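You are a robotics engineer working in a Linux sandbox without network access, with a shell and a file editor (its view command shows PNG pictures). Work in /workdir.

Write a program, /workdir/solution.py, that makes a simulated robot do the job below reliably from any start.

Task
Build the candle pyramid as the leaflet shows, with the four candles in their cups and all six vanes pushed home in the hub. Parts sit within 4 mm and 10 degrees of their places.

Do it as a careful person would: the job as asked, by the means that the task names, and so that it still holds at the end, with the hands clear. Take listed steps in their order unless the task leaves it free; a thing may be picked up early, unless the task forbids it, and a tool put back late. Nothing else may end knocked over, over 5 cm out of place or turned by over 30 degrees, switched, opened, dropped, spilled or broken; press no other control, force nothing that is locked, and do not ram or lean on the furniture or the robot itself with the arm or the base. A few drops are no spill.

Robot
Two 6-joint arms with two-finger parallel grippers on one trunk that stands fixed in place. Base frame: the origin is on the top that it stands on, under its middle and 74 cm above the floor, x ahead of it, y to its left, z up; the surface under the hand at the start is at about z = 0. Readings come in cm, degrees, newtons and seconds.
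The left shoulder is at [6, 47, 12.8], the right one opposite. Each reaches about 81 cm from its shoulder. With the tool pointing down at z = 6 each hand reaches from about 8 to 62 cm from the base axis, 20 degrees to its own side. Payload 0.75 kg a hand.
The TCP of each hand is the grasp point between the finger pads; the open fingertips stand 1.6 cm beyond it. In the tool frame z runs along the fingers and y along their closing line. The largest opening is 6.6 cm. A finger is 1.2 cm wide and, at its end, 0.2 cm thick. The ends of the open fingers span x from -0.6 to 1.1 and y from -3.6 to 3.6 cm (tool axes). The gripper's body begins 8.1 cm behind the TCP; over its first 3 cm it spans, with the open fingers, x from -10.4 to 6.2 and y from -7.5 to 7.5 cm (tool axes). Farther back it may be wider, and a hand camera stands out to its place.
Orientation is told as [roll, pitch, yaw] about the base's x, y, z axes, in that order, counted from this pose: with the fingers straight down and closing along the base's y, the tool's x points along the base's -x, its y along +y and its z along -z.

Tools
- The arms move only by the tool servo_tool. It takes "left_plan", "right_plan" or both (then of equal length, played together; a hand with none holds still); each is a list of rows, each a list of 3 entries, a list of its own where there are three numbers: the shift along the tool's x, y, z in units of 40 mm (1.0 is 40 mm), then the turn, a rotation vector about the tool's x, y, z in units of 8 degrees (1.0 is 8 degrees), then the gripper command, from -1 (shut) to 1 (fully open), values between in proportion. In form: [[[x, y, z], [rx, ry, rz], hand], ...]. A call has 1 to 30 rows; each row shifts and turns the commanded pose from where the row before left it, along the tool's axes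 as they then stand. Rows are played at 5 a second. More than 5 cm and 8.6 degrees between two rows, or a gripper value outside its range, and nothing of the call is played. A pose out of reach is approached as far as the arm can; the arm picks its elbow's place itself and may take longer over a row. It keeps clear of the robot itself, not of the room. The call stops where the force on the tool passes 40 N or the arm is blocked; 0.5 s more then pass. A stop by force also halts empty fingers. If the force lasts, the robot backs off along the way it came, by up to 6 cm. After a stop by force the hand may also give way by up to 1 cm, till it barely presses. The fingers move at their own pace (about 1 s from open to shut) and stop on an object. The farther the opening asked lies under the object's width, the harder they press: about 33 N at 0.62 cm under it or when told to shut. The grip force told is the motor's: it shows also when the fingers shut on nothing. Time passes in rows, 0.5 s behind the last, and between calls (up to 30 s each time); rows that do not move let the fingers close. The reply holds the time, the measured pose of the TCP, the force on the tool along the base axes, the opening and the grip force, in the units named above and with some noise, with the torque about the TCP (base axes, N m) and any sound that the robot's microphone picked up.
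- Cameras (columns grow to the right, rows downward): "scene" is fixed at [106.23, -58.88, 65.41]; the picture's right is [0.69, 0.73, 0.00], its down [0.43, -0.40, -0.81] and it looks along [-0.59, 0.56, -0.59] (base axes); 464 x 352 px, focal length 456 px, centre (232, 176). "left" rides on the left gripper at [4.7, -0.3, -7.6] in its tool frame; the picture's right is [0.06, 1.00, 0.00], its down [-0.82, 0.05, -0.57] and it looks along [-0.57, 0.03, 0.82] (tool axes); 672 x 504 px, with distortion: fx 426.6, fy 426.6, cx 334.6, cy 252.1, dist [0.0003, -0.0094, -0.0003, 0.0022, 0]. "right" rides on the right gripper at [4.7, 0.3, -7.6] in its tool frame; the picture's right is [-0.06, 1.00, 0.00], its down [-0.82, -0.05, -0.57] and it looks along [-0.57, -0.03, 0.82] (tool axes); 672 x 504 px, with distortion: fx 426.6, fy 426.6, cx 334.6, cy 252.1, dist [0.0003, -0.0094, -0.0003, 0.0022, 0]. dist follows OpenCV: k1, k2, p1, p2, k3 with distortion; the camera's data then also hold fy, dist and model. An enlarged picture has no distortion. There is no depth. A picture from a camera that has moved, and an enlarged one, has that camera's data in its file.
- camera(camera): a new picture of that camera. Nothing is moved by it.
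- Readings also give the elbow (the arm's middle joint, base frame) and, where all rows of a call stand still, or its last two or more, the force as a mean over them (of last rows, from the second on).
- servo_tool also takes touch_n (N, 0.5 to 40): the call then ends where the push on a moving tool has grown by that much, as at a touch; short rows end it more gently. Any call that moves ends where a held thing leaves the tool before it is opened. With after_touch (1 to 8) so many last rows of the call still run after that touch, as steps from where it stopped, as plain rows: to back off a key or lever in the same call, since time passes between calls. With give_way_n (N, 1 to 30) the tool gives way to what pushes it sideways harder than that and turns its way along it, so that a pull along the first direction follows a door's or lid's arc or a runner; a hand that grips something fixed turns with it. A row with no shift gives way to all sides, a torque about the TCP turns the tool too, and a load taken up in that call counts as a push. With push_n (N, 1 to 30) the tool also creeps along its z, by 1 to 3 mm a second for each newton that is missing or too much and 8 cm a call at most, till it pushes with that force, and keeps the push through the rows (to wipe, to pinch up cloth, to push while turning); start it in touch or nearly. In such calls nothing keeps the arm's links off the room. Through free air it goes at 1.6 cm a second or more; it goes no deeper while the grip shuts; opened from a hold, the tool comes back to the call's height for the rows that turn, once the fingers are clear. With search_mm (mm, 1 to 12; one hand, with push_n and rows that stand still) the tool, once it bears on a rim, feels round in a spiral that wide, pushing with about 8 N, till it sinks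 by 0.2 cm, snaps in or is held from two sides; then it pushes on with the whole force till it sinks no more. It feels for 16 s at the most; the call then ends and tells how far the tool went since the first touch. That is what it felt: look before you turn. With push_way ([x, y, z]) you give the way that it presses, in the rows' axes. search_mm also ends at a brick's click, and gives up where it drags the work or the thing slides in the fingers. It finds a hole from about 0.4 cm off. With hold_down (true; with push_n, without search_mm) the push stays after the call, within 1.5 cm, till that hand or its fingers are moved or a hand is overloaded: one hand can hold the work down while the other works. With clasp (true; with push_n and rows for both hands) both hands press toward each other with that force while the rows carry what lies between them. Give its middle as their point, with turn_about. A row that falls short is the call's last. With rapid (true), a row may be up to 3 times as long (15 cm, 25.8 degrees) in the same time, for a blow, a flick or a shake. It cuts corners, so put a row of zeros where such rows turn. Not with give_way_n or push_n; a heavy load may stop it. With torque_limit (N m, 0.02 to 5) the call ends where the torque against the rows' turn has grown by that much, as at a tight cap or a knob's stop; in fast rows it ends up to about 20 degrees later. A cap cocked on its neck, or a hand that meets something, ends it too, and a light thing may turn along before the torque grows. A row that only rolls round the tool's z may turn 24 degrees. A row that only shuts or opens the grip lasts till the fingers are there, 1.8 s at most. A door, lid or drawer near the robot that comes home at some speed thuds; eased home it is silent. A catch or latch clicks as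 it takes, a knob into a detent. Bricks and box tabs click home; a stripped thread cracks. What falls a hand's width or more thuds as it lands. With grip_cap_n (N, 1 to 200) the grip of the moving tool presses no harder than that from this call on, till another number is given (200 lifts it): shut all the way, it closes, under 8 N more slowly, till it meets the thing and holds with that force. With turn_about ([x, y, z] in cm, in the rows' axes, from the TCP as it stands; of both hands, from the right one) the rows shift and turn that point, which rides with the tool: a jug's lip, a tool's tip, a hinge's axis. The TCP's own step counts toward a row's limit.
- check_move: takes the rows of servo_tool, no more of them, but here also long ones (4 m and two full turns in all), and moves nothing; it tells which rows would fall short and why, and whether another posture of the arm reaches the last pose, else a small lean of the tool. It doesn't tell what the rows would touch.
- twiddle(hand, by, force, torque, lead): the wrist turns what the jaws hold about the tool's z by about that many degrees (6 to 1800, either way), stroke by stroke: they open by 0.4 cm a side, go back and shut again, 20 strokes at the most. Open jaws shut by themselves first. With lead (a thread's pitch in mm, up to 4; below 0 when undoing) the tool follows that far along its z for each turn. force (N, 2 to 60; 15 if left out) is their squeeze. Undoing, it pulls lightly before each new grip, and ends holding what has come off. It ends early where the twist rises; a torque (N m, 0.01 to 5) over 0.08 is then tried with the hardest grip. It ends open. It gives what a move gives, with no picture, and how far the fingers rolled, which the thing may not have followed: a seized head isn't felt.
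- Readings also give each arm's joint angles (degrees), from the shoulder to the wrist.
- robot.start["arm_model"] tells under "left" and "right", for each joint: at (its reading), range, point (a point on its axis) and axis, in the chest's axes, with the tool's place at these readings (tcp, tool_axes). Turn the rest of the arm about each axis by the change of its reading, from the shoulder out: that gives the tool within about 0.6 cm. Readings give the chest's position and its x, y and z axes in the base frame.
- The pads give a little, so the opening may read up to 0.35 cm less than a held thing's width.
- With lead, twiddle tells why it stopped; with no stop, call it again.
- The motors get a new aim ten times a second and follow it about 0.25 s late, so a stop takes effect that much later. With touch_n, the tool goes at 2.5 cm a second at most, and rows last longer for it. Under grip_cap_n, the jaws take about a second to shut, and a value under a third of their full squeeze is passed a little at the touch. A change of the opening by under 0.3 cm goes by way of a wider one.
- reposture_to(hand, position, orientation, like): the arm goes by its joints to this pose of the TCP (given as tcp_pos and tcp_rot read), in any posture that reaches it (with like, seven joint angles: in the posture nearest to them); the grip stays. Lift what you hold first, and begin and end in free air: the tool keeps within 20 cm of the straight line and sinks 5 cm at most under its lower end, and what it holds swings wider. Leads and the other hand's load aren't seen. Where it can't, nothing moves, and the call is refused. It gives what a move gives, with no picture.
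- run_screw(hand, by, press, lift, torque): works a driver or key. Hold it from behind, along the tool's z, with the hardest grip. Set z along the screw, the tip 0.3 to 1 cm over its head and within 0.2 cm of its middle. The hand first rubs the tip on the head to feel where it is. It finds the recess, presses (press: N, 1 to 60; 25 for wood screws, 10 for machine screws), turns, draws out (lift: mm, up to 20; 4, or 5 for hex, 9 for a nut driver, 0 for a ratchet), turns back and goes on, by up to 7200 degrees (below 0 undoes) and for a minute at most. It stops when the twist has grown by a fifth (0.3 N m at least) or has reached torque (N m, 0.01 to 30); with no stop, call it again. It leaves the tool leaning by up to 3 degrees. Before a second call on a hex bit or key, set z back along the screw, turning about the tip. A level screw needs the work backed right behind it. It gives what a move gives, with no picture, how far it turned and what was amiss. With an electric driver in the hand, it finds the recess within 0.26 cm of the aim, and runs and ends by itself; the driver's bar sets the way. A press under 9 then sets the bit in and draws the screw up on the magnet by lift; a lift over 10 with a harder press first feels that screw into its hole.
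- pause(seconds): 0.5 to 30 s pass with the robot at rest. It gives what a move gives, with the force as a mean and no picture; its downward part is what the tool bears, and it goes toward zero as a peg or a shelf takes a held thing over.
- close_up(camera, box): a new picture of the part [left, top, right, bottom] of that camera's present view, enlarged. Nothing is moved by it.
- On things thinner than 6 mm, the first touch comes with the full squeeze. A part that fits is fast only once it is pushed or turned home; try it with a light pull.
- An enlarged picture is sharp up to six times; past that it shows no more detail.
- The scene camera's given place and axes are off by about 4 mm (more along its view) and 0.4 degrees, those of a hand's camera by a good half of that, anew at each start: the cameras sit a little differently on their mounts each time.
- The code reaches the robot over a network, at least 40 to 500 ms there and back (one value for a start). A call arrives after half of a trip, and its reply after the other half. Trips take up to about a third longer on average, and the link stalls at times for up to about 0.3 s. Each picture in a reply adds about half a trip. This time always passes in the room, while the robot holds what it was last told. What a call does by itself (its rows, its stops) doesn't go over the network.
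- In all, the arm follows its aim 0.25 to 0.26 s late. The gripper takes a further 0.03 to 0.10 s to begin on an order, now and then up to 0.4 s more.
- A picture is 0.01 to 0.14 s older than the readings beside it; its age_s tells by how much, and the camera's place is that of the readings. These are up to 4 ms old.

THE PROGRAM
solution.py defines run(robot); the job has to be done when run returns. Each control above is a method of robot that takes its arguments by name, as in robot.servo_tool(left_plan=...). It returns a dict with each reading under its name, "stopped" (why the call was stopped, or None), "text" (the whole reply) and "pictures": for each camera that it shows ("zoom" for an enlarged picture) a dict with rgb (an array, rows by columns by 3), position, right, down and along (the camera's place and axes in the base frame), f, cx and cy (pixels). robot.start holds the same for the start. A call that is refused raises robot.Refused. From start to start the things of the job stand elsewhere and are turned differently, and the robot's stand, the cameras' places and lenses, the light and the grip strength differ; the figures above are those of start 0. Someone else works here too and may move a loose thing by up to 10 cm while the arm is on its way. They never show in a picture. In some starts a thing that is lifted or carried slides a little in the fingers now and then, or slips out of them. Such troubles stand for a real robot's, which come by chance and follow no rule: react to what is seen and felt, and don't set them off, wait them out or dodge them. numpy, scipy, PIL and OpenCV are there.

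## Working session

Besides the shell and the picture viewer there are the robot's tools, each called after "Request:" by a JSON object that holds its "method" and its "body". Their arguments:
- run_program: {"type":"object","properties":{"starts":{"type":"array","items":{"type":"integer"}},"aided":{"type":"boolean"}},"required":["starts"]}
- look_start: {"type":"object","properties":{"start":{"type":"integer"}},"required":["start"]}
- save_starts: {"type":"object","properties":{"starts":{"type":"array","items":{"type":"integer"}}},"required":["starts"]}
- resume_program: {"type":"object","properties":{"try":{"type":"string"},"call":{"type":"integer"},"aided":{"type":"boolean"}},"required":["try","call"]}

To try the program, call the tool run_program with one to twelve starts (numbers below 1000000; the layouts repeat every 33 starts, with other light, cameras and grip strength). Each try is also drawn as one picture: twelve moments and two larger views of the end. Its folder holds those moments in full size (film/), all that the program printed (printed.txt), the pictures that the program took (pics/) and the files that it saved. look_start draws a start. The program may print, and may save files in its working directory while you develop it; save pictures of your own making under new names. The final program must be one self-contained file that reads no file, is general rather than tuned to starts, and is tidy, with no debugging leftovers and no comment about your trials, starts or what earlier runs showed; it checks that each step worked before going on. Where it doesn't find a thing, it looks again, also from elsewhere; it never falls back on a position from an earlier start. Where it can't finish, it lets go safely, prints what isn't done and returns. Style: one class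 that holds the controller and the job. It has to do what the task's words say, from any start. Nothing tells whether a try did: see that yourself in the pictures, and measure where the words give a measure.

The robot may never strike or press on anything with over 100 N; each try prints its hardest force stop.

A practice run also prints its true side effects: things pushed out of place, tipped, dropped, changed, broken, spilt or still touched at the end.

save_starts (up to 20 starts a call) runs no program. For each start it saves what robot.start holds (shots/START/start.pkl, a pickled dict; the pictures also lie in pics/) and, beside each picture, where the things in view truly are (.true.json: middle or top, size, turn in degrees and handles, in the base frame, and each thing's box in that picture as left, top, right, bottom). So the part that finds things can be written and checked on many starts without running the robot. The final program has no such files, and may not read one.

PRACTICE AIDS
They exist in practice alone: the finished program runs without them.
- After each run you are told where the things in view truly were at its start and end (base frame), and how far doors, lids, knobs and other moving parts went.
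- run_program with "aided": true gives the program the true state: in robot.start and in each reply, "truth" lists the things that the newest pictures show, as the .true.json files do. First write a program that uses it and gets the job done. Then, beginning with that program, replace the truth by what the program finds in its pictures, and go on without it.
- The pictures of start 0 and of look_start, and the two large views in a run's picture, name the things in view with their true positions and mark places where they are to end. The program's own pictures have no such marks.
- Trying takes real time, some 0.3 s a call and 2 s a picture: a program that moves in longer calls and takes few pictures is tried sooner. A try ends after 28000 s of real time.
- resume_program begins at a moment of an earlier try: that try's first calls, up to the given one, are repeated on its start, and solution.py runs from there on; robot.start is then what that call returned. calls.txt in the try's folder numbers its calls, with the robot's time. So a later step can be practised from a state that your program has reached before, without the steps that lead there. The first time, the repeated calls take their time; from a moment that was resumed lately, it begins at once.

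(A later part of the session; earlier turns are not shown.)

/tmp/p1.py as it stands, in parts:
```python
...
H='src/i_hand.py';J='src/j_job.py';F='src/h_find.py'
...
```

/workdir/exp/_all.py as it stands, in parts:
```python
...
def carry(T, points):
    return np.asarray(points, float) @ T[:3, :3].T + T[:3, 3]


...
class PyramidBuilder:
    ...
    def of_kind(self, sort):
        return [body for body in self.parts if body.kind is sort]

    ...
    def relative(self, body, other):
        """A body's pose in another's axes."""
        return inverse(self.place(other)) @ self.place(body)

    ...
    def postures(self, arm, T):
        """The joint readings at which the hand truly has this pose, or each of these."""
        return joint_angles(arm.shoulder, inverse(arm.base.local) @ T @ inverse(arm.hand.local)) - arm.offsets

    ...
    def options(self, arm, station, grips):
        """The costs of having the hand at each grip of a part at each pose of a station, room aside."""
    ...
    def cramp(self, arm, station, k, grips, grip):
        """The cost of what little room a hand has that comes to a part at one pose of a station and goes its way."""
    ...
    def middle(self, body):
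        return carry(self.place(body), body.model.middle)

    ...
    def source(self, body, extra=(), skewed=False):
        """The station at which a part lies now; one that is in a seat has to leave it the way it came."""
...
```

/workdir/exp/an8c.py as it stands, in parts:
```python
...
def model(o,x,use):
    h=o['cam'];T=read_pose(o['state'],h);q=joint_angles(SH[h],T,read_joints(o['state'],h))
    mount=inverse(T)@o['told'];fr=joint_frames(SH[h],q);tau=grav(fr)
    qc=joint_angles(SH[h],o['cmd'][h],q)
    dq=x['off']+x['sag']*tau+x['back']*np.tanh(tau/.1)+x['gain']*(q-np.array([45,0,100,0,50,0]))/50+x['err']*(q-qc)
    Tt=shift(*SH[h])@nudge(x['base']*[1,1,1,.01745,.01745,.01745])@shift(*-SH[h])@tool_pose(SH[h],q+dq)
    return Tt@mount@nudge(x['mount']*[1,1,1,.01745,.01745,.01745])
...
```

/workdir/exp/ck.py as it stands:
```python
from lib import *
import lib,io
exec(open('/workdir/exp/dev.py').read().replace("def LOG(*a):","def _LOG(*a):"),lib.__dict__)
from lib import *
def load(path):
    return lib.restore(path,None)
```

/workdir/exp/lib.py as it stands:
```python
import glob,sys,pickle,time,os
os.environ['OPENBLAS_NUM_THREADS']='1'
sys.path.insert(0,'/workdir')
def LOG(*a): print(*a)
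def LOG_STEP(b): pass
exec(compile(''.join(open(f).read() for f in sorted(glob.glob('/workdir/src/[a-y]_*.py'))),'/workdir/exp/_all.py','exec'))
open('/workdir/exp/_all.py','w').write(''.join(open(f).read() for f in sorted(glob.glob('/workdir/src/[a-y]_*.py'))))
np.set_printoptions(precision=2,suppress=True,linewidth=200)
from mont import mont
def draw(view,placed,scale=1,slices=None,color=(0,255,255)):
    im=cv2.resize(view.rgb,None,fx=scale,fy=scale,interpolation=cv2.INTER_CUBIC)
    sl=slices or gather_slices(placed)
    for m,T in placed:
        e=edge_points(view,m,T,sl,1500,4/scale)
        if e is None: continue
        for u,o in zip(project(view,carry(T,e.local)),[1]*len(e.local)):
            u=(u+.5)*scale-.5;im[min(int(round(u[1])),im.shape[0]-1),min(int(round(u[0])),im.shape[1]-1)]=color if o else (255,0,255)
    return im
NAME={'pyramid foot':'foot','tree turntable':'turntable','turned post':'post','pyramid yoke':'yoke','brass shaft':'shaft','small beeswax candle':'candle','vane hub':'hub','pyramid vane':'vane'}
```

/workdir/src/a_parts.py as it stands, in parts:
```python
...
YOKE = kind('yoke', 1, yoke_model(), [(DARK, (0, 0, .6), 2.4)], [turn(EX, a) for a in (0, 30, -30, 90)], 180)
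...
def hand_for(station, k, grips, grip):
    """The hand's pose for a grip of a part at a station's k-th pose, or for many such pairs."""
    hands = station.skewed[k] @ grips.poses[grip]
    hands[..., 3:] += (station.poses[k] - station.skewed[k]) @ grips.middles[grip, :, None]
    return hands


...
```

Request:
{"method": "run_program", "body": {"starts": [276,243,210,177,85,118,250], "aided": true}}

```text
start 276: the program ran to its end; ended at 70 s after 43 calls; force stops 0; side effects: none; picture: runs/043_start276/film.png
truly, at the start (base frame, cm): pyramid foot middle [53.6, 4.4, 2.9], turned 88.0 degrees; tree turntable middle [71.9, -13.4, 3.8], turned 63.0 degrees; turned post middle [57.8, -27.2, 2.2], turned 73.0 degrees; turned post middle [62.8, -27.4, 2.2], turned 73.0 degrees; pyramid yoke middle [71.7, 6.5, 2.0], turned -79.0 degrees; brass shaft middle [52.0, -22.6, 2.6], turned 178.0 degrees; small beeswax candle middle [44.7, -31.4, 4.3], turned 88.0 degrees; small beeswax candle middle [44.8, -26.6, 4.3], turned 88.0 degrees; small beeswax candle middle [44.9, -21.8, 4.3], turned 88.0 degrees; small beeswax candle middle [45.1, -17.0, 4.3], turned 88.0 degrees; vane hub middle [37.5, -21.2, 3.0], turned 10.0 degrees; pyramid vane middle [50.2, 18.0, 2.1], turned 88.0 degrees; pyramid vane middle [50.4, 24.2, 2.1], turned 88.0 degrees; pyramid vane middle [50.6, 30.4, 2.1], turned 88.0 degrees; pyramid vane middle [50.7, 36.6, 2.1], turned 88.0 degrees; pyramid vane middle [64.4, 23.8, 2.1], turned 88.0 degrees
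truly, at the end (base frame, cm): pyramid foot middle [53.6, 4.4, 2.9], turned 88.0 degrees; tree turntable middle [71.9, -13.4, 3.8], turned 63.0 degrees; turned post middle [57.8, -27.2, 2.2], turned 59.0 degrees; turned post middle [62.8, -27.4, 2.2], turned 59.0 degrees; pyramid yoke middle [67.0, 10.5, 2.0], turned -62.0 degrees; brass shaft middle [52.0, -22.6, 2.6], turned 178.0 degrees; small beeswax candle middle [44.7, -31.4, 4.3], turned 88.0 degrees; small beeswax candle middle [44.8, -26.6, 4.3], turned 88.0 degrees; small beeswax candle middle [44.9, -21.8, 4.3], turned 88.0 degrees; small beeswax candle middle [45.1, -17.0, 4.3], turned 88.0 degrees; vane hub middle [37.5, -21.2, 3.0], turned 10.0 degrees; pyramid vane middle [50.2, 18.0, 2.1], turned 88.0 degrees; pyramid vane middle [50.4, 24.2, 2.1], turned 88.0 degrees; pyramid vane middle [50.6, 30.4, 2.1], turned 88.0 degrees; pyramid vane middle [50.7, 36.6, 2.1], turned 88.0 degrees; pyramid vane middle [64.4, 23.8, 2.1], turned 88.0 degrees
step done

start 243: the program ran to its end; ended at 75 s after 39 calls; force stops 0; side effects: none; picture: runs/043_start243/film.png
truly, at the start (base frame, cm): pyramid foot middle [53.6, 4.4, 2.9], turned 88.0 degrees; tree turntable middle [71.9, -13.4, 3.8], turned 63.0 degrees; turned post middle [57.8, -27.2, 2.2], turned 73.0 degrees; turned post middle [62.8, -27.4, 2.2], turned 73.0 degrees; pyramid yoke middle [71.7, 6.5, 2.0], turned -79.0 degrees; brass shaft middle [52.0, -22.6, 2.6], turned 178.0 degrees; small beeswax candle middle [44.7, -31.4, 4.3], turned 88.0 degrees; small beeswax candle middle [44.8, -26.6, 4.3], turned 88.0 degrees; small beeswax candle middle [44.9, -21.8, 4.3], turned 88.0 degrees; small beeswax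 candle middle [45.1, -17.0, 4.3], turned 88.0 degrees; vane hub middle [37.5, -21.2, 3.0], turned 10.0 degrees; pyramid vane middle [50.2, 18.0, 2.1], turned 88.0 degrees; pyramid vane middle [50.4, 24.2, 2.1], turned 88.0 degrees; pyramid vane middle [50.6, 30.4, 2.1], turned 88.0 degrees; pyramid vane middle [50.7, 36.6, 2.1], turned 88.0 degrees; pyramid vane middle [64.4, 23.8, 2.1], turned 88.0 degrees
truly, at the end (base frame, cm): pyramid foot middle [53.6, 4.4, 2.9], turned 88.0 degrees; tree turntable middle [71.9, -13.4, 3.8], turned 63.0 degrees; turned post middle [57.8, -27.2, 2.2], turned 58.0 degrees; turned post middle [62.8, -27.4, 2.2], turned 58.0 degrees; pyramid yoke middle [66.9, 10.4, 2.0], turned -62.0 degrees; brass shaft middle [52.0, -22.6, 2.6], turned 178.0 degrees; small beeswax candle middle [44.7, -31.4, 4.3], turned 88.0 degrees; small beeswax candle middle [44.8, -26.6, 4.3], turned 88.0 degrees; small beeswax candle middle [44.9, -21.8, 4.3], turned 88.0 degrees; small beeswax candle middle [45.1, -17.0, 4.3], turned 88.0 degrees; vane hub middle [37.5, -21.2, 3.0], turned 10.0 degrees; pyramid vane middle [50.2, 18.0, 2.1], turned 88.0 degrees; pyramid vane middle [50.4, 24.2, 2.1], turned 88.0 degrees; pyramid vane middle [50.6, 30.4, 2.1], turned 88.0 degrees; pyramid vane middle [50.7, 36.6, 2.1], turned 88.0 degrees; pyramid vane middle [64.4, 23.8, 2.1], turned 88.0 degrees
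step done

start 210: the program ran to its end; ended at 87 s after 43 calls; force stops 0; side effects: none; picture: runs/043_start210/film.png
truly, at the start (base frame, cm): pyramid foot middle [53.6, 4.4, 2.9], turned 88.0 degrees; tree turntable middle [71.9, -13.4, 3.8], turned 63.0 degrees; turned post middle [57.8, -27.2, 2.2], turned 73.0 degrees; turned post middle [62.8, -27.4, 2.2], turned 73.0 degrees; pyramid yoke middle [71.7, 6.5, 2.0], turned -79.0 degrees; brass shaft middle [52.0, -22.6, 2.6], turned 178.0 degrees; small beeswax candle middle [44.7, -31.4, 4.3], turned 88.0 degrees; small beeswax candle middle [44.8, -26.6, 4.3], turned 88.0 degrees; small beeswax candle middle [44.9, -21.8, 4.3], turned 88.0 degrees; small beeswax candle middle [45.1, -17.0, 4.3], turned 88.0 degrees; vane hub middle [37.5, -21.2, 3.0], turned 10.0 degrees; pyramid vane middle [50.2, 18.0, 2.1], turned 88.0 degrees; pyramid vane middle [50.4, 24.2, 2.1], turned 88.0 degrees; pyramid vane middle [50.6, 30.4, 2.1], turned 88.0 degrees; pyramid vane middle [50.7, 36.6, 2.1], turned 88.0 degrees; pyramid vane middle [64.4, 23.8, 2.1], turned 88.0 degrees
truly, at the end (base frame, cm): pyramid foot middle [53.6, 4.4, 2.9], turned 88.0 degrees; tree turntable middle [71.9, -13.4, 3.8], turned 63.0 degrees; turned post middle [57.8, -27.2, 2.2], turned 58.0 degrees; turned post middle [62.8, -27.4, 2.2], turned 58.0 degrees; pyramid yoke middle [66.9, 10.5, 2.0], turned -62.0 degrees; brass shaft middle [52.0, -22.6, 2.6], turned 178.0 degrees; small beeswax candle middle [44.7, -31.4, 4.3], turned 88.0 degrees; small beeswax candle middle [44.8, -26.6, 4.3], turned 88.0 degrees; small beeswax candle middle [44.9, -21.8, 4.3], turned 88.0 degrees; small beeswax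 candle middle [45.1, -17.0, 4.3], turned 88.0 degrees; vane hub middle [37.5, -21.2, 3.0], turned 10.0 degrees; pyramid vane middle [50.2, 18.0, 2.1], turned 88.0 degrees; pyramid vane middle [50.4, 24.2, 2.1], turned 88.0 degrees; pyramid vane middle [50.6, 30.4, 2.1], turned 88.0 degrees; pyramid vane middle [50.7, 36.6, 2.1], turned 88.0 degrees; pyramid vane middle [64.4, 23.8, 2.1], turned 88.0 degrees
step done

start 177: the program ran to its end; ended at 77 s after 40 calls; force stops 0; side effects: none; picture: runs/043_start177/film.png
truly, at the start (base frame, cm): pyramid foot middle [53.6, 4.4, 2.9], turned 88.0 degrees; tree turntable middle [71.9, -13.4, 3.8], turned 63.0 degrees; turned post middle [57.8, -27.2, 2.2], turned 73.0 degrees; turned post middle [62.8, -27.4, 2.2], turned 73.0 degrees; pyramid yoke middle [71.7, 6.5, 2.0], turned -79.0 degrees; brass shaft middle [52.0, -22.6, 2.6], turned 178.0 degrees; small beeswax candle middle [44.7, -31.4, 4.3], turned 88.0 degrees; small beeswax candle middle [44.8, -26.6, 4.3], turned 88.0 degrees; small beeswax candle middle [44.9, -21.8, 4.3], turned 88.0 degrees; small beeswax candle middle [45.1, -17.0, 4.3], turned 88.0 degrees; vane hub middle [37.5, -21.2, 3.0], turned 10.0 degrees; pyramid vane middle [50.2, 18.0, 2.1], turned 88.0 degrees; pyramid vane middle [50.4, 24.2, 2.1], turned 88.0 degrees; pyramid vane middle [50.6, 30.4, 2.1], turned 88.0 degrees; pyramid vane middle [50.7, 36.6, 2.1], turned 88.0 degrees; pyramid vane middle [64.4, 23.8, 2.1], turned 88.0 degrees
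truly, at the end (base frame, cm): pyramid foot middle [53.6, 4.4, 2.9], turned 88.0 degrees; tree turntable middle [71.9, -13.4, 3.8], turned 63.0 degrees; turned post middle [57.8, -27.2, 2.2], turned 59.0 degrees; turned post middle [62.8, -27.4, 2.2], turned 59.0 degrees; pyramid yoke middle [67.1, 10.6, 2.0], turned -62.0 degrees; brass shaft middle [52.0, -22.6, 2.6], turned 178.0 degrees; small beeswax candle middle [44.7, -31.4, 4.3], turned 88.0 degrees; small beeswax candle middle [44.8, -26.6, 4.3], turned 88.0 degrees; small beeswax candle middle [44.9, -21.8, 4.3], turned 88.0 degrees; small beeswax candle middle [45.1, -17.0, 4.3], turned 88.0 degrees; vane hub middle [37.5, -21.2, 3.0], turned 10.0 degrees; pyramid vane middle [50.2, 18.0, 2.1], turned 88.0 degrees; pyramid vane middle [50.4, 24.2, 2.1], turned 88.0 degrees; pyramid vane middle [50.6, 30.4, 2.1], turned 88.0 degrees; pyramid vane middle [50.7, 36.6, 2.1], turned 88.0 degrees; pyramid vane middle [64.4, 23.8, 2.1], turned 88.0 degrees
step done

start 85: the program ran to its end; ended at 74 s after 41 calls; force stops 0; side effects: none; picture: runs/043_start85/film.png
truly, at the start (base frame, cm): pyramid foot middle [53.7, -7.6, 2.9], turned 148.0 degrees; tree turntable middle [67.3, -33.7, 3.8], turned 53.0 degrees; turned post middle [54.0, -36.5, 2.2], turned 151.0 degrees; turned post middle [59.0, -36.5, 2.2], turned 151.0 degrees; pyramid yoke middle [68.4, -4.7, 2.0], turned 91.0 degrees; brass shaft middle [48.0, -32.0, 2.6], turned 180.0 degrees; small beeswax candle middle [41.0, -41.0, 4.3], turned 90.0 degrees; small beeswax candle middle [41.0, -36.2, 4.3], turned 90.0 degrees; small beeswax candle middle [41.0, -31.4, 4.3], turned 90.0 degrees; small beeswax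 candle middle [41.0, -26.6, 4.3], turned 90.0 degrees; vane hub middle [32.1, -31.5, 3.0], turned 20.0 degrees; pyramid vane middle [45.2, 8.5, 2.1], turned 90.0 degrees; pyramid vane middle [45.2, 14.7, 2.1], turned 90.0 degrees; pyramid vane middle [45.2, 20.9, 2.1], turned 90.0 degrees; pyramid vane middle [45.2, 27.1, 2.1], turned 90.0 degrees; pyramid vane middle [59.2, 14.7, 2.1], turned 90.0 degrees
truly, at the end (base frame, cm): pyramid foot middle [53.7, -7.6, 2.9], turned 148.0 degrees; tree turntable middle [67.3, -33.7, 3.8], turned 53.0 degrees; turned post middle [54.0, -36.5, 2.2], turned 122.0 degrees; turned post middle [59.0, -36.5, 2.2], turned 122.0 degrees; pyramid yoke middle [38.5, -2.7, 2.0], turned 89.0 degrees; brass shaft middle [48.0, -32.0, 2.6], turned 180.0 degrees; small beeswax candle middle [41.0, -41.0, 4.3], turned 90.0 degrees; small beeswax candle middle [41.0, -36.2, 4.3], turned 90.0 degrees; small beeswax candle middle [41.0, -31.4, 4.3], turned 90.0 degrees; small beeswax candle middle [41.0, -26.6, 4.3], turned 90.0 degrees; vane hub middle [32.1, -31.5, 3.0], turned 20.0 degrees; pyramid vane middle [45.2, 8.5, 2.1], turned 90.0 degrees; pyramid vane middle [45.2, 14.7, 2.1], turned 90.0 degrees; pyramid vane middle [45.2, 20.9, 2.1], turned 90.0 degrees; pyramid vane middle [45.2, 27.1, 2.1], turned 90.0 degrees; pyramid vane middle [59.2, 14.7, 2.1], turned 90.0 degrees
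step done

start 118: the program ran to its end; ended at 44 s after 21 calls; force stops 0; side effects: none; picture: runs/043_start118/film.png
truly, at the start (base frame, cm): pyramid foot middle [53.7, -7.6, 2.9], turned 148.0 degrees; tree turntable middle [67.3, -33.7, 3.8], turned 53.0 degrees; turned post middle [54.0, -36.5, 2.2], turned 151.0 degrees; turned post middle [59.0, -36.5, 2.2], turned 151.0 degrees; pyramid yoke middle [68.4, -4.7, 2.0], turned 91.0 degrees; brass shaft middle [48.0, -32.0, 2.6], turned 180.0 degrees; small beeswax candle middle [41.0, -41.0, 4.3], turned 90.0 degrees; small beeswax candle middle [41.0, -36.2, 4.3], turned 90.0 degrees; small beeswax candle middle [41.0, -31.4, 4.3], turned 90.0 degrees; small beeswax candle middle [41.0, -26.6, 4.3], turned 90.0 degrees; vane hub middle [32.1, -31.5, 3.0], turned 20.0 degrees; pyramid vane middle [45.2, 8.5, 2.1], turned 90.0 degrees; pyramid vane middle [45.2, 14.7, 2.1], turned 90.0 degrees; pyramid vane middle [45.2, 20.9, 2.1], turned 90.0 degrees; pyramid vane middle [45.2, 27.1, 2.1], turned 90.0 degrees; pyramid vane middle [59.2, 14.7, 2.1], turned 90.0 degrees
truly, at the end (base frame, cm): pyramid foot middle [53.7, -7.6, 2.9], turned 148.0 degrees; tree turntable middle [67.3, -33.7, 3.8], turned 53.0 degrees; turned post middle [54.0, -36.5, 2.2], turned 151.0 degrees; turned post middle [59.0, -36.5, 2.2], turned 151.0 degrees; pyramid yoke middle [68.4, -4.7, 2.0], turned 91.0 degrees; brass shaft middle [48.0, -32.0, 2.6], turned 180.0 degrees; small beeswax candle middle [41.0, -41.0, 4.3], turned 90.0 degrees; small beeswax candle middle [41.0, -36.2, 4.3], turned 90.0 degrees; small beeswax candle middle [41.0, -31.4, 4.3], turned 90.0 degrees; small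 beeswax candle middle [41.0, -26.6, 4.3], turned 90.0 degrees; vane hub middle [32.1, -31.5, 3.0], turned 20.0 degrees; pyramid vane middle [45.2, 8.5, 2.1], turned 90.0 degrees; pyramid vane middle [45.2, 14.7, 2.1], turned 90.0 degrees; pyramid vane middle [45.2, 20.9, 2.1], turned 90.0 degrees; pyramid vane middle [45.2, 27.1, 2.1], turned 90.0 degrees; pyramid vane middle [59.2, 14.7, 2.1], turned 90.0 degrees
step done

start 250: the program ran to its end; ended at 95 s after 44 calls; force stops 0; side effects: none; picture: runs/043_start250/film.png
truly, at the start (base frame, cm): pyramid foot middle [53.7, -7.6, 2.9], turned 148.0 degrees; tree turntable middle [67.3, -33.7, 3.8], turned 53.0 degrees; turned post middle [54.0, -36.5, 2.2], turned 151.0 degrees; turned post middle [59.0, -36.5, 2.2], turned 151.0 degrees; pyramid yoke middle [68.4, -4.7, 2.0], turned 91.0 degrees; brass shaft middle [48.0, -32.0, 2.6], turned 180.0 degrees; small beeswax candle middle [41.0, -41.0, 4.3], turned 90.0 degrees; small beeswax candle middle [41.0, -36.2, 4.3], turned 90.0 degrees; small beeswax candle middle [41.0, -31.4, 4.3], turned 90.0 degrees; small beeswax candle middle [41.0, -26.6, 4.3], turned 90.0 degrees; vane hub middle [32.1, -31.5, 3.0], turned 20.0 degrees; pyramid vane middle [45.2, 8.5, 2.1], turned 90.0 degrees; pyramid vane middle [45.2, 14.7, 2.1], turned 90.0 degrees; pyramid vane middle [45.2, 20.9, 2.1], turned 90.0 degrees; pyramid vane middle [45.2, 27.1, 2.1], turned 90.0 degrees; pyramid vane middle [59.2, 14.7, 2.1], turned 90.0 degrees
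truly, at the end (base frame, cm): pyramid foot middle [53.7, -7.6, 2.9], turned 148.0 degrees; tree turntable middle [67.3, -33.7, 3.8], turned 53.0 degrees; turned post middle [54.0, -36.5, 2.2], turned 122.0 degrees; turned post middle [59.0, -36.5, 2.2], turned 122.0 degrees; pyramid yoke middle [38.3, -3.0, 2.0], turned 90.0 degrees; brass shaft middle [48.0, -32.0, 2.6], turned 180.0 degrees; small beeswax candle middle [41.0, -41.0, 4.3], turned 90.0 degrees; small beeswax candle middle [41.0, -36.2, 4.3], turned 90.0 degrees; small beeswax candle middle [41.0, -31.4, 4.3], turned 90.0 degrees; small beeswax candle middle [41.0, -26.6, 4.3], turned 90.0 degrees; vane hub middle [32.1, -31.5, 3.0], turned 20.0 degrees; pyramid vane middle [45.2, 8.5, 2.1], turned 90.0 degrees; pyramid vane middle [45.2, 14.7, 2.1], turned 90.0 degrees; pyramid vane middle [45.2, 20.9, 2.1], turned 90.0 degrees; pyramid vane middle [45.2, 27.1, 2.1], turned 90.0 degrees; pyramid vane middle [59.2, 14.7, 2.1], turned 90.0 degrees
step done
```

```bash
cd /workdir; for f in runs/043_*/log.txt; do echo "== $f"; grep -E "draw in|gripped|TROUBLE|put down|TEXT|CRASH" $f | cut -c1-200; done
```

```text
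== runs/043_start118/log.txt
== runs/043_start177/log.txt
[26 57s] draw in 1.4 0.0 [-3.27 -1.71  0.  ] [0.3 0.3 0.3 0.3] 3
[29 64s] gripped yoke 2.3 2.4 31.5 33
[34 69s] put down False -0.0 [ 0.39 -0.28  0.36]
== runs/043_start210/log.txt
[26 60s] draw in 1.4 0.0 [-3.27 -1.71  0.  ] [0.33 0.33 0.33 0.33] 3
[29 68s] gripped yoke 2.31 2.4 27.5 33
[37 77s] put down False -0.0 [ 0.4   0.15 -0.18]
== runs/043_start243/log.txt
[25 56s] draw in 1.4 0.0 [-3.27 -1.71  0.  ] [0.3 0.3 0.3 0.3] 3
[28 62s] gripped yoke 2.32 2.4 24.5 33
[33 67s] put down False -0.0 [ 0.21  0.31 -0.1 ]
== runs/043_start250/log.txt
[30 70s] draw in 1.4 0.0 [-2.73  0.8   0.  ] [ 0.32 -0.34 -0.67 -0.52] 0
[32 74s] gripped yoke 2.3 2.4 32.9 -33
[38 85s] put down False -0.0 [-2.63 -1.72 -0.49]
== runs/043_start276/log.txt
[26 50s] draw in 1.4 0.0 [-3.27 -1.71  0.  ] [0.33 0.33 0.33 0.33] 3
[29 56s] gripped yoke 2.29 2.4 28.7 33
[37 64s] put down False -0.0 [ 0.21  0.25 -1.31]
== runs/043_start85/log.txt
[27 53s] draw in 1.4 0.0 [-2.73  0.77 -0.  ] [ 0.38 -0.22 -0.66 -0.46] 0
[29 57s] gripped yoke 2.3 2.4 33.1 -33
[35 66s] put down False -0.0 [-1.51 -0.8  -0.79]
```

```bash
cd /workdir; cut -c1-260 runs/043_start118/log.txt | tail -16
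```

```text
[15 13s] candle adopt False 0.72
[15 13s] yoke adopt True 0.64
[15 13s] hub adopt True 0.79
[16 13s] group (0.69, np.float64(1.3))
[16 13s]   look left f427 hand+.92/z2.0/s1.0 yoke-.56/z2.2/s.7 vane+.96/z1.1/s.9 vane+.91/z1.3/s.8 vane+.96/z.7/s.8 vane+.90/z.9/s.8 vane+.91/z.7/s.2
[18 38s] group (0.75, np.float64(0.6))
[18 38s]   look left f427 hand+.97/z1.2/s1.0 foot+.94/z.5/s.7 turn+.90/z.4/s.6 post+.89/z.8/s.6 post?.75/z.5/s.1 yoke-.53/z2.9/s.9 shaf?.69/z.1/s.1 cand+.65/z1.9/s.6 cand+.92/z.5/s.2 cand+.82/z.7/s.7 cand+.84/z.5/s.8 hub+.69/z.4/s.8 vane+.96/z1.3/s.7
[19 38s] group (0.73, np.float64(0.7))
[19 38s]   look right f427 hand+.93/z1.4/s1.0 foot+.93/z.3/s.4 turn+.88/z1.0/s.5 post+.94/z.8/s.6 post+.96/z.6/s.7 yoke+.48>>>.73/z3.1/s.9 shaf+.61>>.83/z2.6/s.9 cand+.76/z.6/s.6 cand+.81/z.4/s.8 cand+.81/z.6/s.8 cand+.82/z.4/s.8 hub+.80/z1.1/s.6
[21 44s] group (0.88, np.float64(0.4))
[21 44s]   look right f427 hand+.92/z1.2/s1.0 foot+.92/z.7/s.7 turn+.93/z.7/s.5 yoke+.80/z1.9/s.9 vane+.89/z.8/s.9 vane+.89/z.6/s.8 vane+.97/z.7/s.2 vane+.98/z1.1/s.4 vane+.93/z1.0/s.8
[21 44s] TRUTH foot d[ 0.11  0.07 -0.02] | turntable d[0.08 0.06 0.03] | post d[ 0.09  0.06 -0.  ] | post d[ 0.08  0.06 -0.02] | yoke d[ 0.19  0.11 -0.03] | shaft d[-0.42 -0.13 -0.05] | candle d[ 0.06  0.09 -0.01] | candle d[ 0.06  0.1  -0.01] | candle d[ 0.08
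[21 44s] STEP 0 cpu 19 real 83 MB 205
[21 44s] STEP 0 cpu 20 real 85 MB 205
[21 44s] prepare yoke None None
[21 44s] STEP 0 cpu 24 real 89 MB 205
```

Request:
{"method": "resume_program", "body": {"try": "042_start298", "call": 228, "aided": true}}

```text
start 298: the program ran to its end; ended at 496 s after 56 calls; force stops 0; side effects: none; picture: runs/044_start298/film.png
truly, at the start (base frame, cm): pyramid foot middle [51.7, 5.3, 2.9], turned 6.0 degrees; tree turntable middle [59.1, -11.5, 3.8], turned 90.0 degrees; turned post middle [53.6, -27.0, 2.2], turned 78.0 degrees; turned post middle [58.6, -27.0, 2.2], turned 78.0 degrees; pyramid yoke middle [70.5, -15.4, 1.2], turned -88.0 degrees; brass shaft middle [47.6, -22.5, 2.6], turned 180.0 degrees; small beeswax candle middle [40.6, -31.4, 4.3], turned 90.0 degrees; small beeswax candle middle [40.6, -26.6, 4.3], turned 90.0 degrees; small beeswax candle middle [40.6, -21.8, 4.3], turned 90.0 degrees; small beeswax candle middle [40.6, -17.0, 4.3], turned 90.0 degrees; vane hub middle [31.7, -28.3, 3.0], turned -61.0 degrees; pyramid vane middle [45.0, 18.1, 2.1], turned 90.0 degrees; pyramid vane middle [45.0, 24.3, 2.1], turned 90.0 degrees; pyramid vane middle [45.0, 30.5, 2.1], turned 90.0 degrees; pyramid vane middle [45.0, 36.7, 2.1], turned 90.0 degrees; pyramid vane middle [59.0, 24.2, 2.1], turned 90.0 degrees
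truly, at the end (base frame, cm): pyramid foot middle [51.7, 5.3, 2.9], turned 6.0 degrees; tree turntable middle [51.6, 5.4, 5.4], turned -175.0 degrees; turned post middle [45.6, 4.7, 10.0], turned -84.0 degrees; turned post middle [57.9, 5.9, 10.0], turned -85.0 degrees; pyramid yoke middle [39.3, 23.2, 2.0], turned -90.0 degrees; brass shaft middle [47.6, -22.5, 2.6], turned 180.0 degrees; small beeswax candle middle [40.6, -31.4, 4.3], turned 90.0 degrees; small beeswax candle middle [40.6, -26.6, 4.3], turned 90.0 degrees; small beeswax candle middle [40.6, -21.8, 4.3], turned 90.0 degrees; small beeswax candle middle [40.6, -17.0, 4.3], turned 90.0 degrees; vane hub middle [31.7, -28.3, 3.0], turned -61.0 degrees; pyramid vane middle [45.1, 18.1, 2.1], turned 90.0 degrees; pyramid vane middle [45.1, 24.2, 2.1], turned 89.0 degrees; pyramid vane middle [45.1, 30.5, 2.1], turned 90.0 degrees; pyramid vane middle [45.0, 36.7, 2.1], turned 90.0 degrees; pyramid vane middle [59.0, 24.2, 2.1], turned 90.0 degrees
step done
```

```bash
cd /workdir; d=$(ls -dt runs/*/ | head -1); echo $d; grep -vE "doubt" $d/log.txt | cut -c1-200 | head -60
```

```text
runs/044_start298/
[0 0s] start
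[228 0s] STEP 2 cpu 4 real 531 MB 152
[228 0s] plan post left 7.11 relay
[231 416s]   look left f427 post+.85/z.8/s.8
[232 416s]   look scene f2383 post+.94/z1.1/s.8
[232 416s] moved [ 0.03 -0.03  0.05] [ 0.52 -0.25 -0.19]
[233 419s]   home_in [0.08 0.   0.04]
[234 421s]   home_in [ 0.07  0.05 -0.06]
[235 422s] gripped post 1.52 1.75 32.9 0
[237 424s]   look left f427 post+.76/z2.4/s.7
[239 429s]   look left f427 post+.77/z2.8/s.7
[240 429s]   look scene f2384 post+.82/z2.3/s.6
[240 429s] put down False 0.0 [ 0.53 -0.16  6.87]
[241 432s]   home_in [-0.07  0.09 -0.1 ]
[245 437s]   look left f427 post+.90/z.8/s.7
[246 437s]   look scene f2386 post+.92/z.9/s.8
[246 437s] STEP 2 cpu 8 real 594 MB 152
[246 437s] plan post right 1.68 direct
[250 450s]   look right f427 post+.83/z.9/s.8
[251 450s]   look scene f2384 post+.91/z1.2/s.8
[251 450s] moved [ 0.04 -0.06  0.05] [-0.51 -0.16  0.09]
[252 454s]   home_in [0.03 0.01 0.02]
[253 456s]   home_in [-0.17 -0.05 -0.08]
[254 457s] gripped post 1.49 1.58 33.4 0
[256 459s]   look right f427 post+.73/z.7/s.7
[259 469s]   look right f427 foot+.81/z1.0/s.2 post+.74/z.5/s.7
[260 469s]   look scene f2383 foot+.89/z.7/s.5 post+.83/z1.6/s.4
[262 473s]   look left f924 foot+.83/z.6/s.5 post+.95/z1.2/s.7
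[262 473s] TRUTH foot [51.7, 5.3, 2.9] t0 d[-0.51  0.11 -0.02] | post [45.8, 4.6, 12.6] t180 d[-0.49  0.09  0.03] | 
[264 476s]   home_in [ 0.04 -0.16  0.  ]
[266 478s]   home_in [0.18 0.01 0.  ]
[268 480s]   home_in [0.03 0.03 0.  ]
[269 482s] peck post 1.3 [1.14 0.18] [-0.6, -0.6, 5.6]
[271 484s]   home_in [-0.01  0.01 -0.  ]
[272 486s] peck post 1.3 [0.48 0.06] [-2.0, -0.9, 1.8]
[273 486s]   look right f427 foot+.78/z.6/s.2 post+.75/z.5/s.7
[274 486s]   look scene f2384 foot+.91/z.5/s.4 post+.86/z1.9/s.4
[275 486s]   look left f947 foot+.87/z.3/s.5 post+.92/z.6/s.7
[275 486s] TRUTH foot [51.7, 5.3, 2.9] t0 d[-0.51  0.09 -0.01] | post [45.5, 4.7, 10.4] t179 d[-0.51  0.06 -0.  ] | 
[275 486s] seen [0.45 0.05]
[277 489s]   look right f427 foot+.78/z.6/s.2 post+.74/z.3/s.7
[278 489s]   look scene f2384 foot+.92/z1.1/s.4 post+.89/z1.4/s.4
[279 489s]   look left f956 foot+.88/z.9/s.5 post+.92/z1.3/s.7
[279 489s] TRUTH foot [51.7, 5.3, 2.9] t0 d[-0.51  0.09 -0.01] | post [45.6, 4.7, 10.0] t180 d[-0.53  0.08 -0.03] | 
[279 489s] in [0.03 0.05] [0.3, 0.5, 4.3]
[282 494s]   look scene f1965 turn+.96/z.5/s.6 post+.95/z1.1/s.6 post+.89/z1.7/s.7
[283 494s]   look left f1050 turn+.94/z.7/s.6 post?.78/z1.5/s.1 post+.94/z1.3/s.7
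[284 494s]   look right f427 turn+.69/z1.8/s.2 post+.81/z1.7/s.8
[284 494s] TRUTH post [57.9, 5.9, 10.0] t0 d[-0.56  0.14 -0.03] | post [45.6, 4.7, 10.0] t180 d[-0.57  0.09 -0.05] | 
[284 494s] MISFIT tu0.3 po0.0 po0.1
[284 494s] STEP 3 cpu 11 real 701 MB 152
```

```bash
cd /workdir; cp -r src src_v10; cat > exp/t60.py <<'E'
from ck import *
n=sys.argv[1]
b=load(sorted(glob.glob(f'/workdir/runs/043_start{n}/ck_*'))[0]);y=b.of_kind(YOKE)[0];g=YOKE.grips
st=b.source(y)
print(n,'board', carry(b.relative(y,b.board),y.model.middle), y.local[:3,:3].round(3).tolist(), b.middle(y), b.middle(b.foot))
for p in b.parts: print(p.name, p.known and b.middle(p),end='; ')
print()
arm=b.right
o=b.options(arm,st,g);C=o.costs+g.costs
for hook in (0,1):
    for sk in sorted(set(st.skews)):
        c=np.where((st.skews==sk)[:,None]&(g.hooks==hook)[None],C,np.inf);best=None
        for f in np.argsort(c,axis=None)[:60]:
            k,j=np.unravel_index(f,c.shape)
            if not np.isfinite(c[k,j]) or (best and c[k,j]>best[0]): break
            t=c[k,j]+b.cramp(arm,st,k,g,j)
            if np.isfinite(t) and (not best or t<best[0]): best=t,k,j
        if best:
            t,k,j=best;H=hand_for(st,k,g,j);print(arm.name,'hook',hook,'skew',sk,round(t,1),g.middles[j][:3],'pitch',round(np.degrees(np.arcsin(-H[2,2]))),b.postures(arm,H))
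        elif np.isfinite(c).any(): print('hook',hook,'skew',sk,'cramped',np.isfinite(c).sum(),c.min())
E
cd exp; (timeout 60 python3 t60.py 118 > o1.txt 2>&1 & timeout 60 python3 t60.py 85 > o2.txt 2>&1; wait); cat o1.txt o2.txt; grep -n "def settle" -A16 ../src/*.py | cut -d- -f3- | cut -c1-170
```

```text
118 board [16.28  0.25  1.98] [[0.024, 0.596, -0.803], [-1.0, 0.002, -0.028], [-0.015, 0.803, 0.596]] [68.59 -4.59  1.97] [53.81 -7.53  2.88]
foot [53.81 -7.53  2.88]; turntable [ 67.38 -33.64   3.83]; post [ 59.09 -36.44   2.2 ]; post [ 54.08 -36.44   2.18]; yoke [68.59 -4.59  1.97]; shaft [ 47.58 -32.13   2.55]; candle [ 41.06 -40.91   4.29]; candle [ 41.06 -36.1    4.29]; candle [ 41.08 -31.29   4.29]; candle [ 41.08 -26.47   4.29]; hub [ 32.17 -31.37   2.88]; vane [45.32 27.17  2.08]; vane [59.29 14.78  2.09]; vane [59.3  20.98  2.1 ]; vane [45.31 20.97  2.08]; vane [45.3  14.76  2.08]; vane [45.3   8.57  2.08]; 
85 board [16.07  0.3   2.03] [[-0.025, -1.0, -0.002], [1.0, -0.025, -0.002], [0.002, -0.003, 1.0]] [68.07 -4.68  2.02] [53.41 -7.58  2.89]
foot [53.41 -7.58  2.89]; turntable [ 66.98 -33.69   3.81]; post [ 58.67 -36.48   2.19]; post [ 53.67 -36.47   2.19]; yoke [68.07 -4.68  2.02]; shaft [ 47.79 -31.87   2.55]; candle [ 40.66 -36.15   4.3 ]; candle [ 40.67 -26.58   4.29]; candle [ 40.67 -40.95   4.29]; candle [ 40.69 -31.32   4.66]; hub [ 31.78 -31.43   2.97]; vane [44.9  20.95  2.09]; vane [44.89  8.55  2.09]; vane [44.88 14.75  2.08]; vane [44.91 27.15  2.1 ]; vane [58.88 14.73  2.09]; vane [58.9  20.92  2.1 ]; 
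right hook 0 skew -47 8.1 [5.  0.  0.6] pitch 45 [ 28.32  58.21  43.83  17.3   35.11 -28.06]
right hook 0 skew -40 7.4 [6.5 0.  0.6] pitch 45 [ 25.18  57.37  44.91  27.01  39.03 -42.96]
right hook 0 skew -33 6.5 [5.  0.  0.6] pitch 40 [ 24.22  59.89  42.64  38.97  40.13 -57.55]
right hook 0 skew -26 7.1 [6.5 0.  0.6] pitch 35 [ 20.5   60.77  43.84  52.39  44.53 -74.95]
right hook 1 skew 0 9.7 [6.2 0.  1.2] pitch 48 [ 36.38  64.3   29.54 -30.75  52.57  44.99]
right hook 1 skew 10 6.2 [6.2 0.  1.2] pitch 44 [ 34.64  56.7   46.5  -30.41  35.89  39.46]
right hook 1 skew 18 5.9 [6.2 0.  1.2] pitch 46 [ 32.48  56.41  46.07 -17.76  34.59  21.88]
right hook 1 skew 26 6.8 [6.2 0.  1.2] pitch 46 [30.47 56.03 46.8  -5.81 32.62  4.85]
right hook 1 skew 33 7.7 [6.2 0.  1.2] pitch 46 [ 28.72  56.62  45.63   5.11  33.5  -10.5 ]
hook 1 skew 40 cramped 12 8.6298508644104
hook 1 skew 47 cramped 11 9.578986644744873
../src/e_look.py:224:    def settle(self, body):
        """Lifts a loose part out of the level ground that it seems to reach into."""
        points = carry(body.local, body.model.corners)
        levels = self.ground_under(points)
        sunk = levels[0] - points[:, 2].min()
        if sunk > .1 and not np.ptp(levels):
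            body.local = shift(z=sunk) @ body.local
            self.loosen(body, spread(sunk, 0))

    def adopt(self, view, camera, sort, results, least):
        """Takes the best fits that do not overlap for missing parts of a kind."""
        for result in sorted(filter(None, results), key=lambda result: -result.score):
            body = next(iter(self.missing(sort)), None)
            refuted = any(was is sort and by is camera and norm(carry(result.place, sort.model.middle) - place) < 2
                          for was, by, place in self.refuted)
            if body and result.score > (.88 if refuted else least) and not self.overlaps(body, result.place):
                result = self.try_place(view, camera, body, result.place, result.free)
```

```bash
cd /workdir; sed -n 1,134p src/e_look.py; sed -n 196,222p src/e_look.py; sed -n 233,250p src/e_look.py; sed -n 1,40p src/h_find.py; cat exp/replay.py | head -30; ls runs/043_start118/pics | tail -8; cat src/d_state.py | grep -n "def slack" -A10
```

```text
    # ------------------------------------------------------------ looking

    def picture(self, camera, points=None):
        """A new view, enlarged round some points where that shows them better."""
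        lens, zoom = camera.lens, 1
        if points is not None:
            points = carry(inverse(self.place(camera)), points)
            pixels = project(lens, points)
            low, high = np.clip((pixels.min(0), pixels.max(0)), 0, lens.size)
            zoom = min(6., (lens.size / (high - low + 1)).min(), FINEST * np.median(points[:, 2]) / lens.f)
        if zoom > 1.3:
            half = lens.size / zoom / 2
            middle = np.clip((low + high) / 2, half, lens.size - half)
            reply = self.robot.close_up(camera=camera.name, box=np.r_[middle - half, middle + half].tolist())
        else:
            reply = self.robot.camera(camera=camera.name)
        view = make_view(reply['pictures']['zoom' if zoom > 1.3 else camera.name])
        self.find_cast(view, camera)
        return view

    def find_cast(self, view, camera):
        """Tells a picture's colour cast from the board."""
        eye = inverse(self.place(camera))
        grid = np.stack(np.meshgrid(np.arange(-15, 16, 1.5), np.arange(-39, 40, 1.5), BOARD_TOP + .05), -1).reshape(-1, 3)
        points = carry(eye @ self.place(self.board), grid)
        points = points[inside(view, project(view, points)) & (points[:, 2] > 3)]
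        points = points[::len(points) // 200 + 1]
        if len(points) > 30:
            points = points[~hidden(points, gather_slices([(model, eye @ T) for model, T in self.solids()]))]
        if len(points) > 30:
            columns, rows = project(view, points).astype(int).T
            camera.lens.cast = np.median(tints(cv2.blur(view.rgb, (3, 3))[rows, columns]), 1) - BOARD_TINTS
        view.cast = camera.lens.cast

    def panorama(self):
        """The scene camera's view, put together from enlarged pictures where it shows the work place."""
        wide, zoom = self.picture(self.scene), 3
        view = enlarged(wide, zoom)
        grid = np.stack(np.meshgrid(np.arange(-24, 23, 2), np.arange(-46, 47, 2), (0, 6)), -1).reshape(-1, 3)
        pixels = project(wide, carry(self.relative(self.board, self.scene), grid))
        tile = wide.size / (zoom + 1)
        for corner in tile * [(i, j) for i in range(zoom + 1) for j in range(zoom + 1)]:
            if ((pixels > corner) & (pixels < corner + tile)).all(1).sum() > 8:
                reply = self.robot.close_up(camera='scene', box=np.r_[corner, corner + tile].tolist())
                paste(view, make_view(reply['pictures']['zoom']))
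        return view

    def hiders(self, camera, model, without):
        """A function that gives the slices that may hide a model, for each pose of it in the camera's axes."""
        eye = inverse(self.place(camera))
        others = [(other, eye @ T) for other, T in self.solids(without)]
        spheres = np.array([carry(T, other.middle) for other, T in others]), np.array([m.radius for m, _ in others])

        def slices(T):
            middle = carry(T, model.middle)
            along = np.clip(spheres[0] @ unit(middle), 0, norm(middle))
            near = norm(spheres[0] - along[:, None] * unit(middle), axis=1) < spheres[1] + model.radius
            return gather_slices([(model, T)] + [solid for solid, close in zip(others, near) if close])
        return slices

    def try_fit(self, view, camera, body, group=None, slack=0.):
        """Fits a body to a view, within what the filter and some slack leave open; take_fit accepts the result.

        With a group of bodies, these are fitted in its stead, as one thing that goes with it."""
        model = joined([(member.model, self.relative(member, body)) for member in group]) if group else body.model
        rates, T = self.relative_rates(body, camera), self.relative(body, camera)
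        slices = self.hiders(camera, model, (group or [body]) + [arm for arm in self.arms if body is arm.hand])
        edges = edge_points(view, model, T, slices(T), 80)
        if edges is None:
            return None
        doubt = self.doubt.copy()
        doubt[body.columns, body.columns] += slack
        root = np.linalg.cholesky(rates @ doubt @ rates.T + fit_noise(view, edges.local, T) * (60 if group else 1))
        result = fit(view, model, T, root, slices, self.random)
        if result:
            result.body, result.slack, result.gain = body, slack, np.linalg.solve(root, rates @ doubt).T
        return result

    def take_fit(self, result):
        self.loosen(result.body, result.slack)
        self.correct(result.gain, result.z, result.certainty)

    def slack(self, body):
        """How a part may have moved unnoticed: in the fingers, in its seat, or on what it lies on."""
        if body.parent.name == 'hand':
            frame, doubt = inverse(body.local) @ shift(.3, 0, 1), spread((.3, .06, .3), (2, 6, 2))
        elif body.seat:
            frame, doubt = inverse(self.place(body)) @ self.home(body.seat), spread((.2, .2, .12), (2.5, 2.5, 8))
        else:
            frame = inverse(self.place(body)) @ shift(*self.middle(body))
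            uneven = body is not self.foot and np.ptp(self.ground_under(carry(body.local, body.model.corners)))
            doubt = spread((.4, .4, .25), (5, 5, 4)) if uneven else spread((.4, .4, .08), (1.5, 1.5, 4))
        return twists(frame) @ doubt @ twists(frame).T

    def stir(self, body, share):
        """Allows for a share of a part's slack since it was last seen. One that stands in a seat stays down in it."""
        self.loosen(body, share * self.slack(body))
        if body.seat and body.kind is not VANE:
            miss = carry(self.home(body.seat), body.model.middle) - self.middle(body)
            self.assume(self.spot_rates(body, self.foot, self.middle(body))[2], miss[2], .08)

    def track(self, view, camera, body):
        """Follows a body in a view, with more and more slack if it fits badly where it should be.

        True: seen; False: not there; None: this view cannot tell."""
        best = self.try_fit(view, camera, body)
        if best is None or best.length < 2.5 or (best.share < .3 and best.sway > 8):
            return None
        for scale in (.15, 1, 6) if body.kind and best.share > .25 and best.length > 5 else ():
            if best.score < .82 or norm(best.z) > 4:
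                result = self.try_fit(view, camera, body, slack=scale * self.slack(body))
                gained = result and result.score - best.score + .03 * max(norm(best.z) - 3, 0)
                if result and result.length > .75 * best.length and result.score > .7 and gained > .07:
                    on_board = self.relative(camera, self.board) @ result.pose
                    best = best if body.parent is self.board and self.overlaps(body, on_board) else result
        if best.score < .64:
            return False if best.share > .3 else None
        self.take_fit(best)
        return True

    def look(self, camera, bodies, points=None):
        """Takes a picture of some bodies, or of these points of them, and follows them in it."""
        if points is None:
            points = np.concatenate([carry(self.place(body), body.model.corners) for body in bodies])
        view = self.picture(camera, np.concatenate([points + way for way in (*np.eye(3), *-np.eye(3))]))
        return [self.track(view, camera, body) for body in bodies]

    def overlaps(self, body, T):
        """Whether a part with this pose in the board's axes would be where a known one is."""
        dots = carry(self.place(self.board) @ T, body.model.dots[::4])
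        return any((distances(boxes([(other.model, self.place(other))]), dots) < .7).mean() > .4
                   for other in self.parts if other.known and other is not body)

            eye = self.relative(camera, self.board)
            result.place, result.free = eye @ result.pose, free or abs(T[2, :3]).max() < .99
            if free:
                result.place[:3, 3] = grounded(body.model, result.place, eye[:3, 3], self.ground_under)
            else:
                yaw = np.degrees(rotation_vector(result.place @ inverse(T))[2])
                result.place = at_height(pose(turn(EZ, yaw) @ T[:3, :3], result.place[:3, 3]), eye[:3, 3], T[2, 3])
            return result

    def polish(self, view, camera, body, T, free):
        """Fits a part again and again from a rough pose, in the end free to tilt if that fits clearly better."""
        best = self.try_place(view, camera, body, T, free, wide=True)
        for free in (free, True, True, True):
            if not best or best.score < .42:
                break
            result = self.try_place(view, camera, body, best.place, free)
            if result and result.score > best.score + (.05 if free and not best.free else -.01):
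                best = result
            elif free:
                break
        return best

    def doubt_level(self, body, camera):
        """Near the board's rim, one camera cannot tell how high a part lies, and so how far away."""
        if np.ptp(self.ground_under(carry(body.local, body.model.middle) + 3 * np.r_[np.eye(3), -np.eye(3)])):
            sight = np.r_[unit(self.relative(camera, body)[:3, 3] - body.model.middle), 0, 0, 0]
            self.loosen(body, 2 * np.outer(sight, sight))
    def adopt(self, view, camera, sort, results, least):
        """Takes the best fits that do not overlap for missing parts of a kind."""
        for result in sorted(filter(None, results), key=lambda result: -result.score):
            body = next(iter(self.missing(sort)), None)
            refuted = any(was is sort and by is camera and norm(carry(result.place, sort.model.middle) - place) < 2
                          for was, by, place in self.refuted)
            if body and result.score > (.88 if refuted else least) and not self.overlaps(body, result.place):
                result = self.try_place(view, camera, body, result.place, result.free)
                if result and result.score > least - .06:
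                    body.known, body.finder = True, camera
                    self.take_fit(result)
                    self.doubt_level(body, camera)
                    LOG(body.name, 'adopt', result.free, round(result.score, 2)) if result.free or result.score < .84 else 0

    def missing(self, sort):
        return [body for body in self.of_kind(sort) if not body.known]

    def search(self, view, camera, sort, region, thorough=True):

    # ------------------------------------------------------------ making sure of things

    def middle(self, body):
        return carry(self.place(body), body.model.middle)

    def rotor(self):
        return [body for body in self.of_kind(VANE) if body.seat]

    def pinned(self, body):
        """Whether a part of the frame is kept in its seat by a later one."""
        return bool(body.seat) and any(sort is body.kind and self.of_kind(later)[0].seat for sort, later in PINS)

    def unseat(self, body):
        if body.seat:
            body.seat.part = None
        body.stuck_in, body.seat = body.seat, None
        self.attach(body, self.board)

    def lose(self, body):
        """Gives up a part's place; the camera that put it there has to be surer to put it there again."""
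        LOG('LOST', body.name, self.middle(body))
        for vane in self.rotor() if body is self.hub else ():
            self.lose(vane)
        self.unseat(body)
        self.refuted.append((body.kind, body.finder, carry(body.local, body.model.middle)))
        body.known, body.stuck_in = False, None

    def check(self, body, views=1, seen=None):
        """Looks at a part from one side after another, till it is seen more often than missed. False if it is not there."""
        seen, tried = list(seen or self.look(self.scene, [body])), []
        for arm in sorted(self.arms, key=lambda arm: norm(self.middle(body) - arm.shoulder)) * 2:
            unsure = -3 < seen.count(True) - seen.count(False) < views
            if unsure and not arm.held and self.observe(arm, tried, self.middle(body)[None], [body]):
                seen += self.look(arm.camera, [body])
        return seen.count(True) >= seen.count(False)

    def find_rotor(self, camera):
        """Follows the hub round; as its sockets look alike, the vanes tell which of them is which."""
        hub = self.hub
from ck import *
import json
def pic(path):
    d=json.load(open(path+'.json'));d['rgb']=cv2.imread(path+'.png')[...,::-1].copy();return d
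class Rb:
    def __init__(s,D,first):
        s.D=D;s.names=[os.path.basename(f)[:-4] for f in sorted(glob.glob(D+'/pics/*.png')) if int(os.path.basename(f).split('_')[0])>=first]
    def camera(s,camera):
        n=s.names.pop(0);assert camera in n,n
        return {'pictures':{camera:pic(s.D+'/pics/'+n)}}
    def close_up(s,camera,box):
        n=s.names.pop(0);assert 'zoom' in n,n
        return {'pictures':{'zoom':pic(s.D+'/pics/'+n)}}
def hand_view(b,D,name):
    arm=b.left if 'left' in name else b.right;P=pic(D+'/pics/'+name);s=-arm.side
    nominal=pose(np.array([(.06*-s,1,0),(-.82,.05*-s,-.57),(-.57,.03*-s,.82)]).T,(4.7,.3*s,-7.6));u,_,w=np.linalg.svd(nominal[:3,:3]);nominal[:3,:3]=u@w
    b.set_joints(arm,joint_angles(arm.shoulder,picture_pose(P)@inverse(nominal)));b.loosen(arm.hand,spread(.2,.4))
    b.robot=Rb(D,int(name.split('_')[0]));return arm,b.picture(arm.camera)
def scores(b,v,cam):
    return ' '.join(f'{p.name[:4]}{r.score:.2f}' for p in b.parts if p.known for r in [b.try_fit(v,cam,p)] if r and r.share>.3)
def errors(b,i):
    sys.path.insert(0,'/workdir');import tr;cwd=os.getcwd();os.chdir('/workdir');truth=tr.truth(i%33);os.chdir(cwd)
    out=[];d0=None
    for p in b.parts:
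        if not p.known: out.append(p.name+' MISSING');continue
        c=b.middle(p);t=min([t for t in truth if NAME.get(t['name'])==p.name],key=lambda t:norm(c-t['centre']));d=c-t['centre']
        if d0 is None: d0=d*(1,1,0)
        if norm(d-d0)<5: out.append(f"{p.name[:2]}{norm((d-d0)[:2]):.1f}/{d[2]:.1f}".replace('0.','.')+(f"/t{angle_between(b.place(p)[:3,2],EZ):.0f}:{t['tilt']}" if p.name in('hub','yoke','turntable') else ''))
    return ' '.join(out)
def show(view,model,C,half=55,k=3):
018_left.json
018_left.png
022_left.json
022_left.png
023_right.json
023_right.png
026_right.json
026_right.png
```

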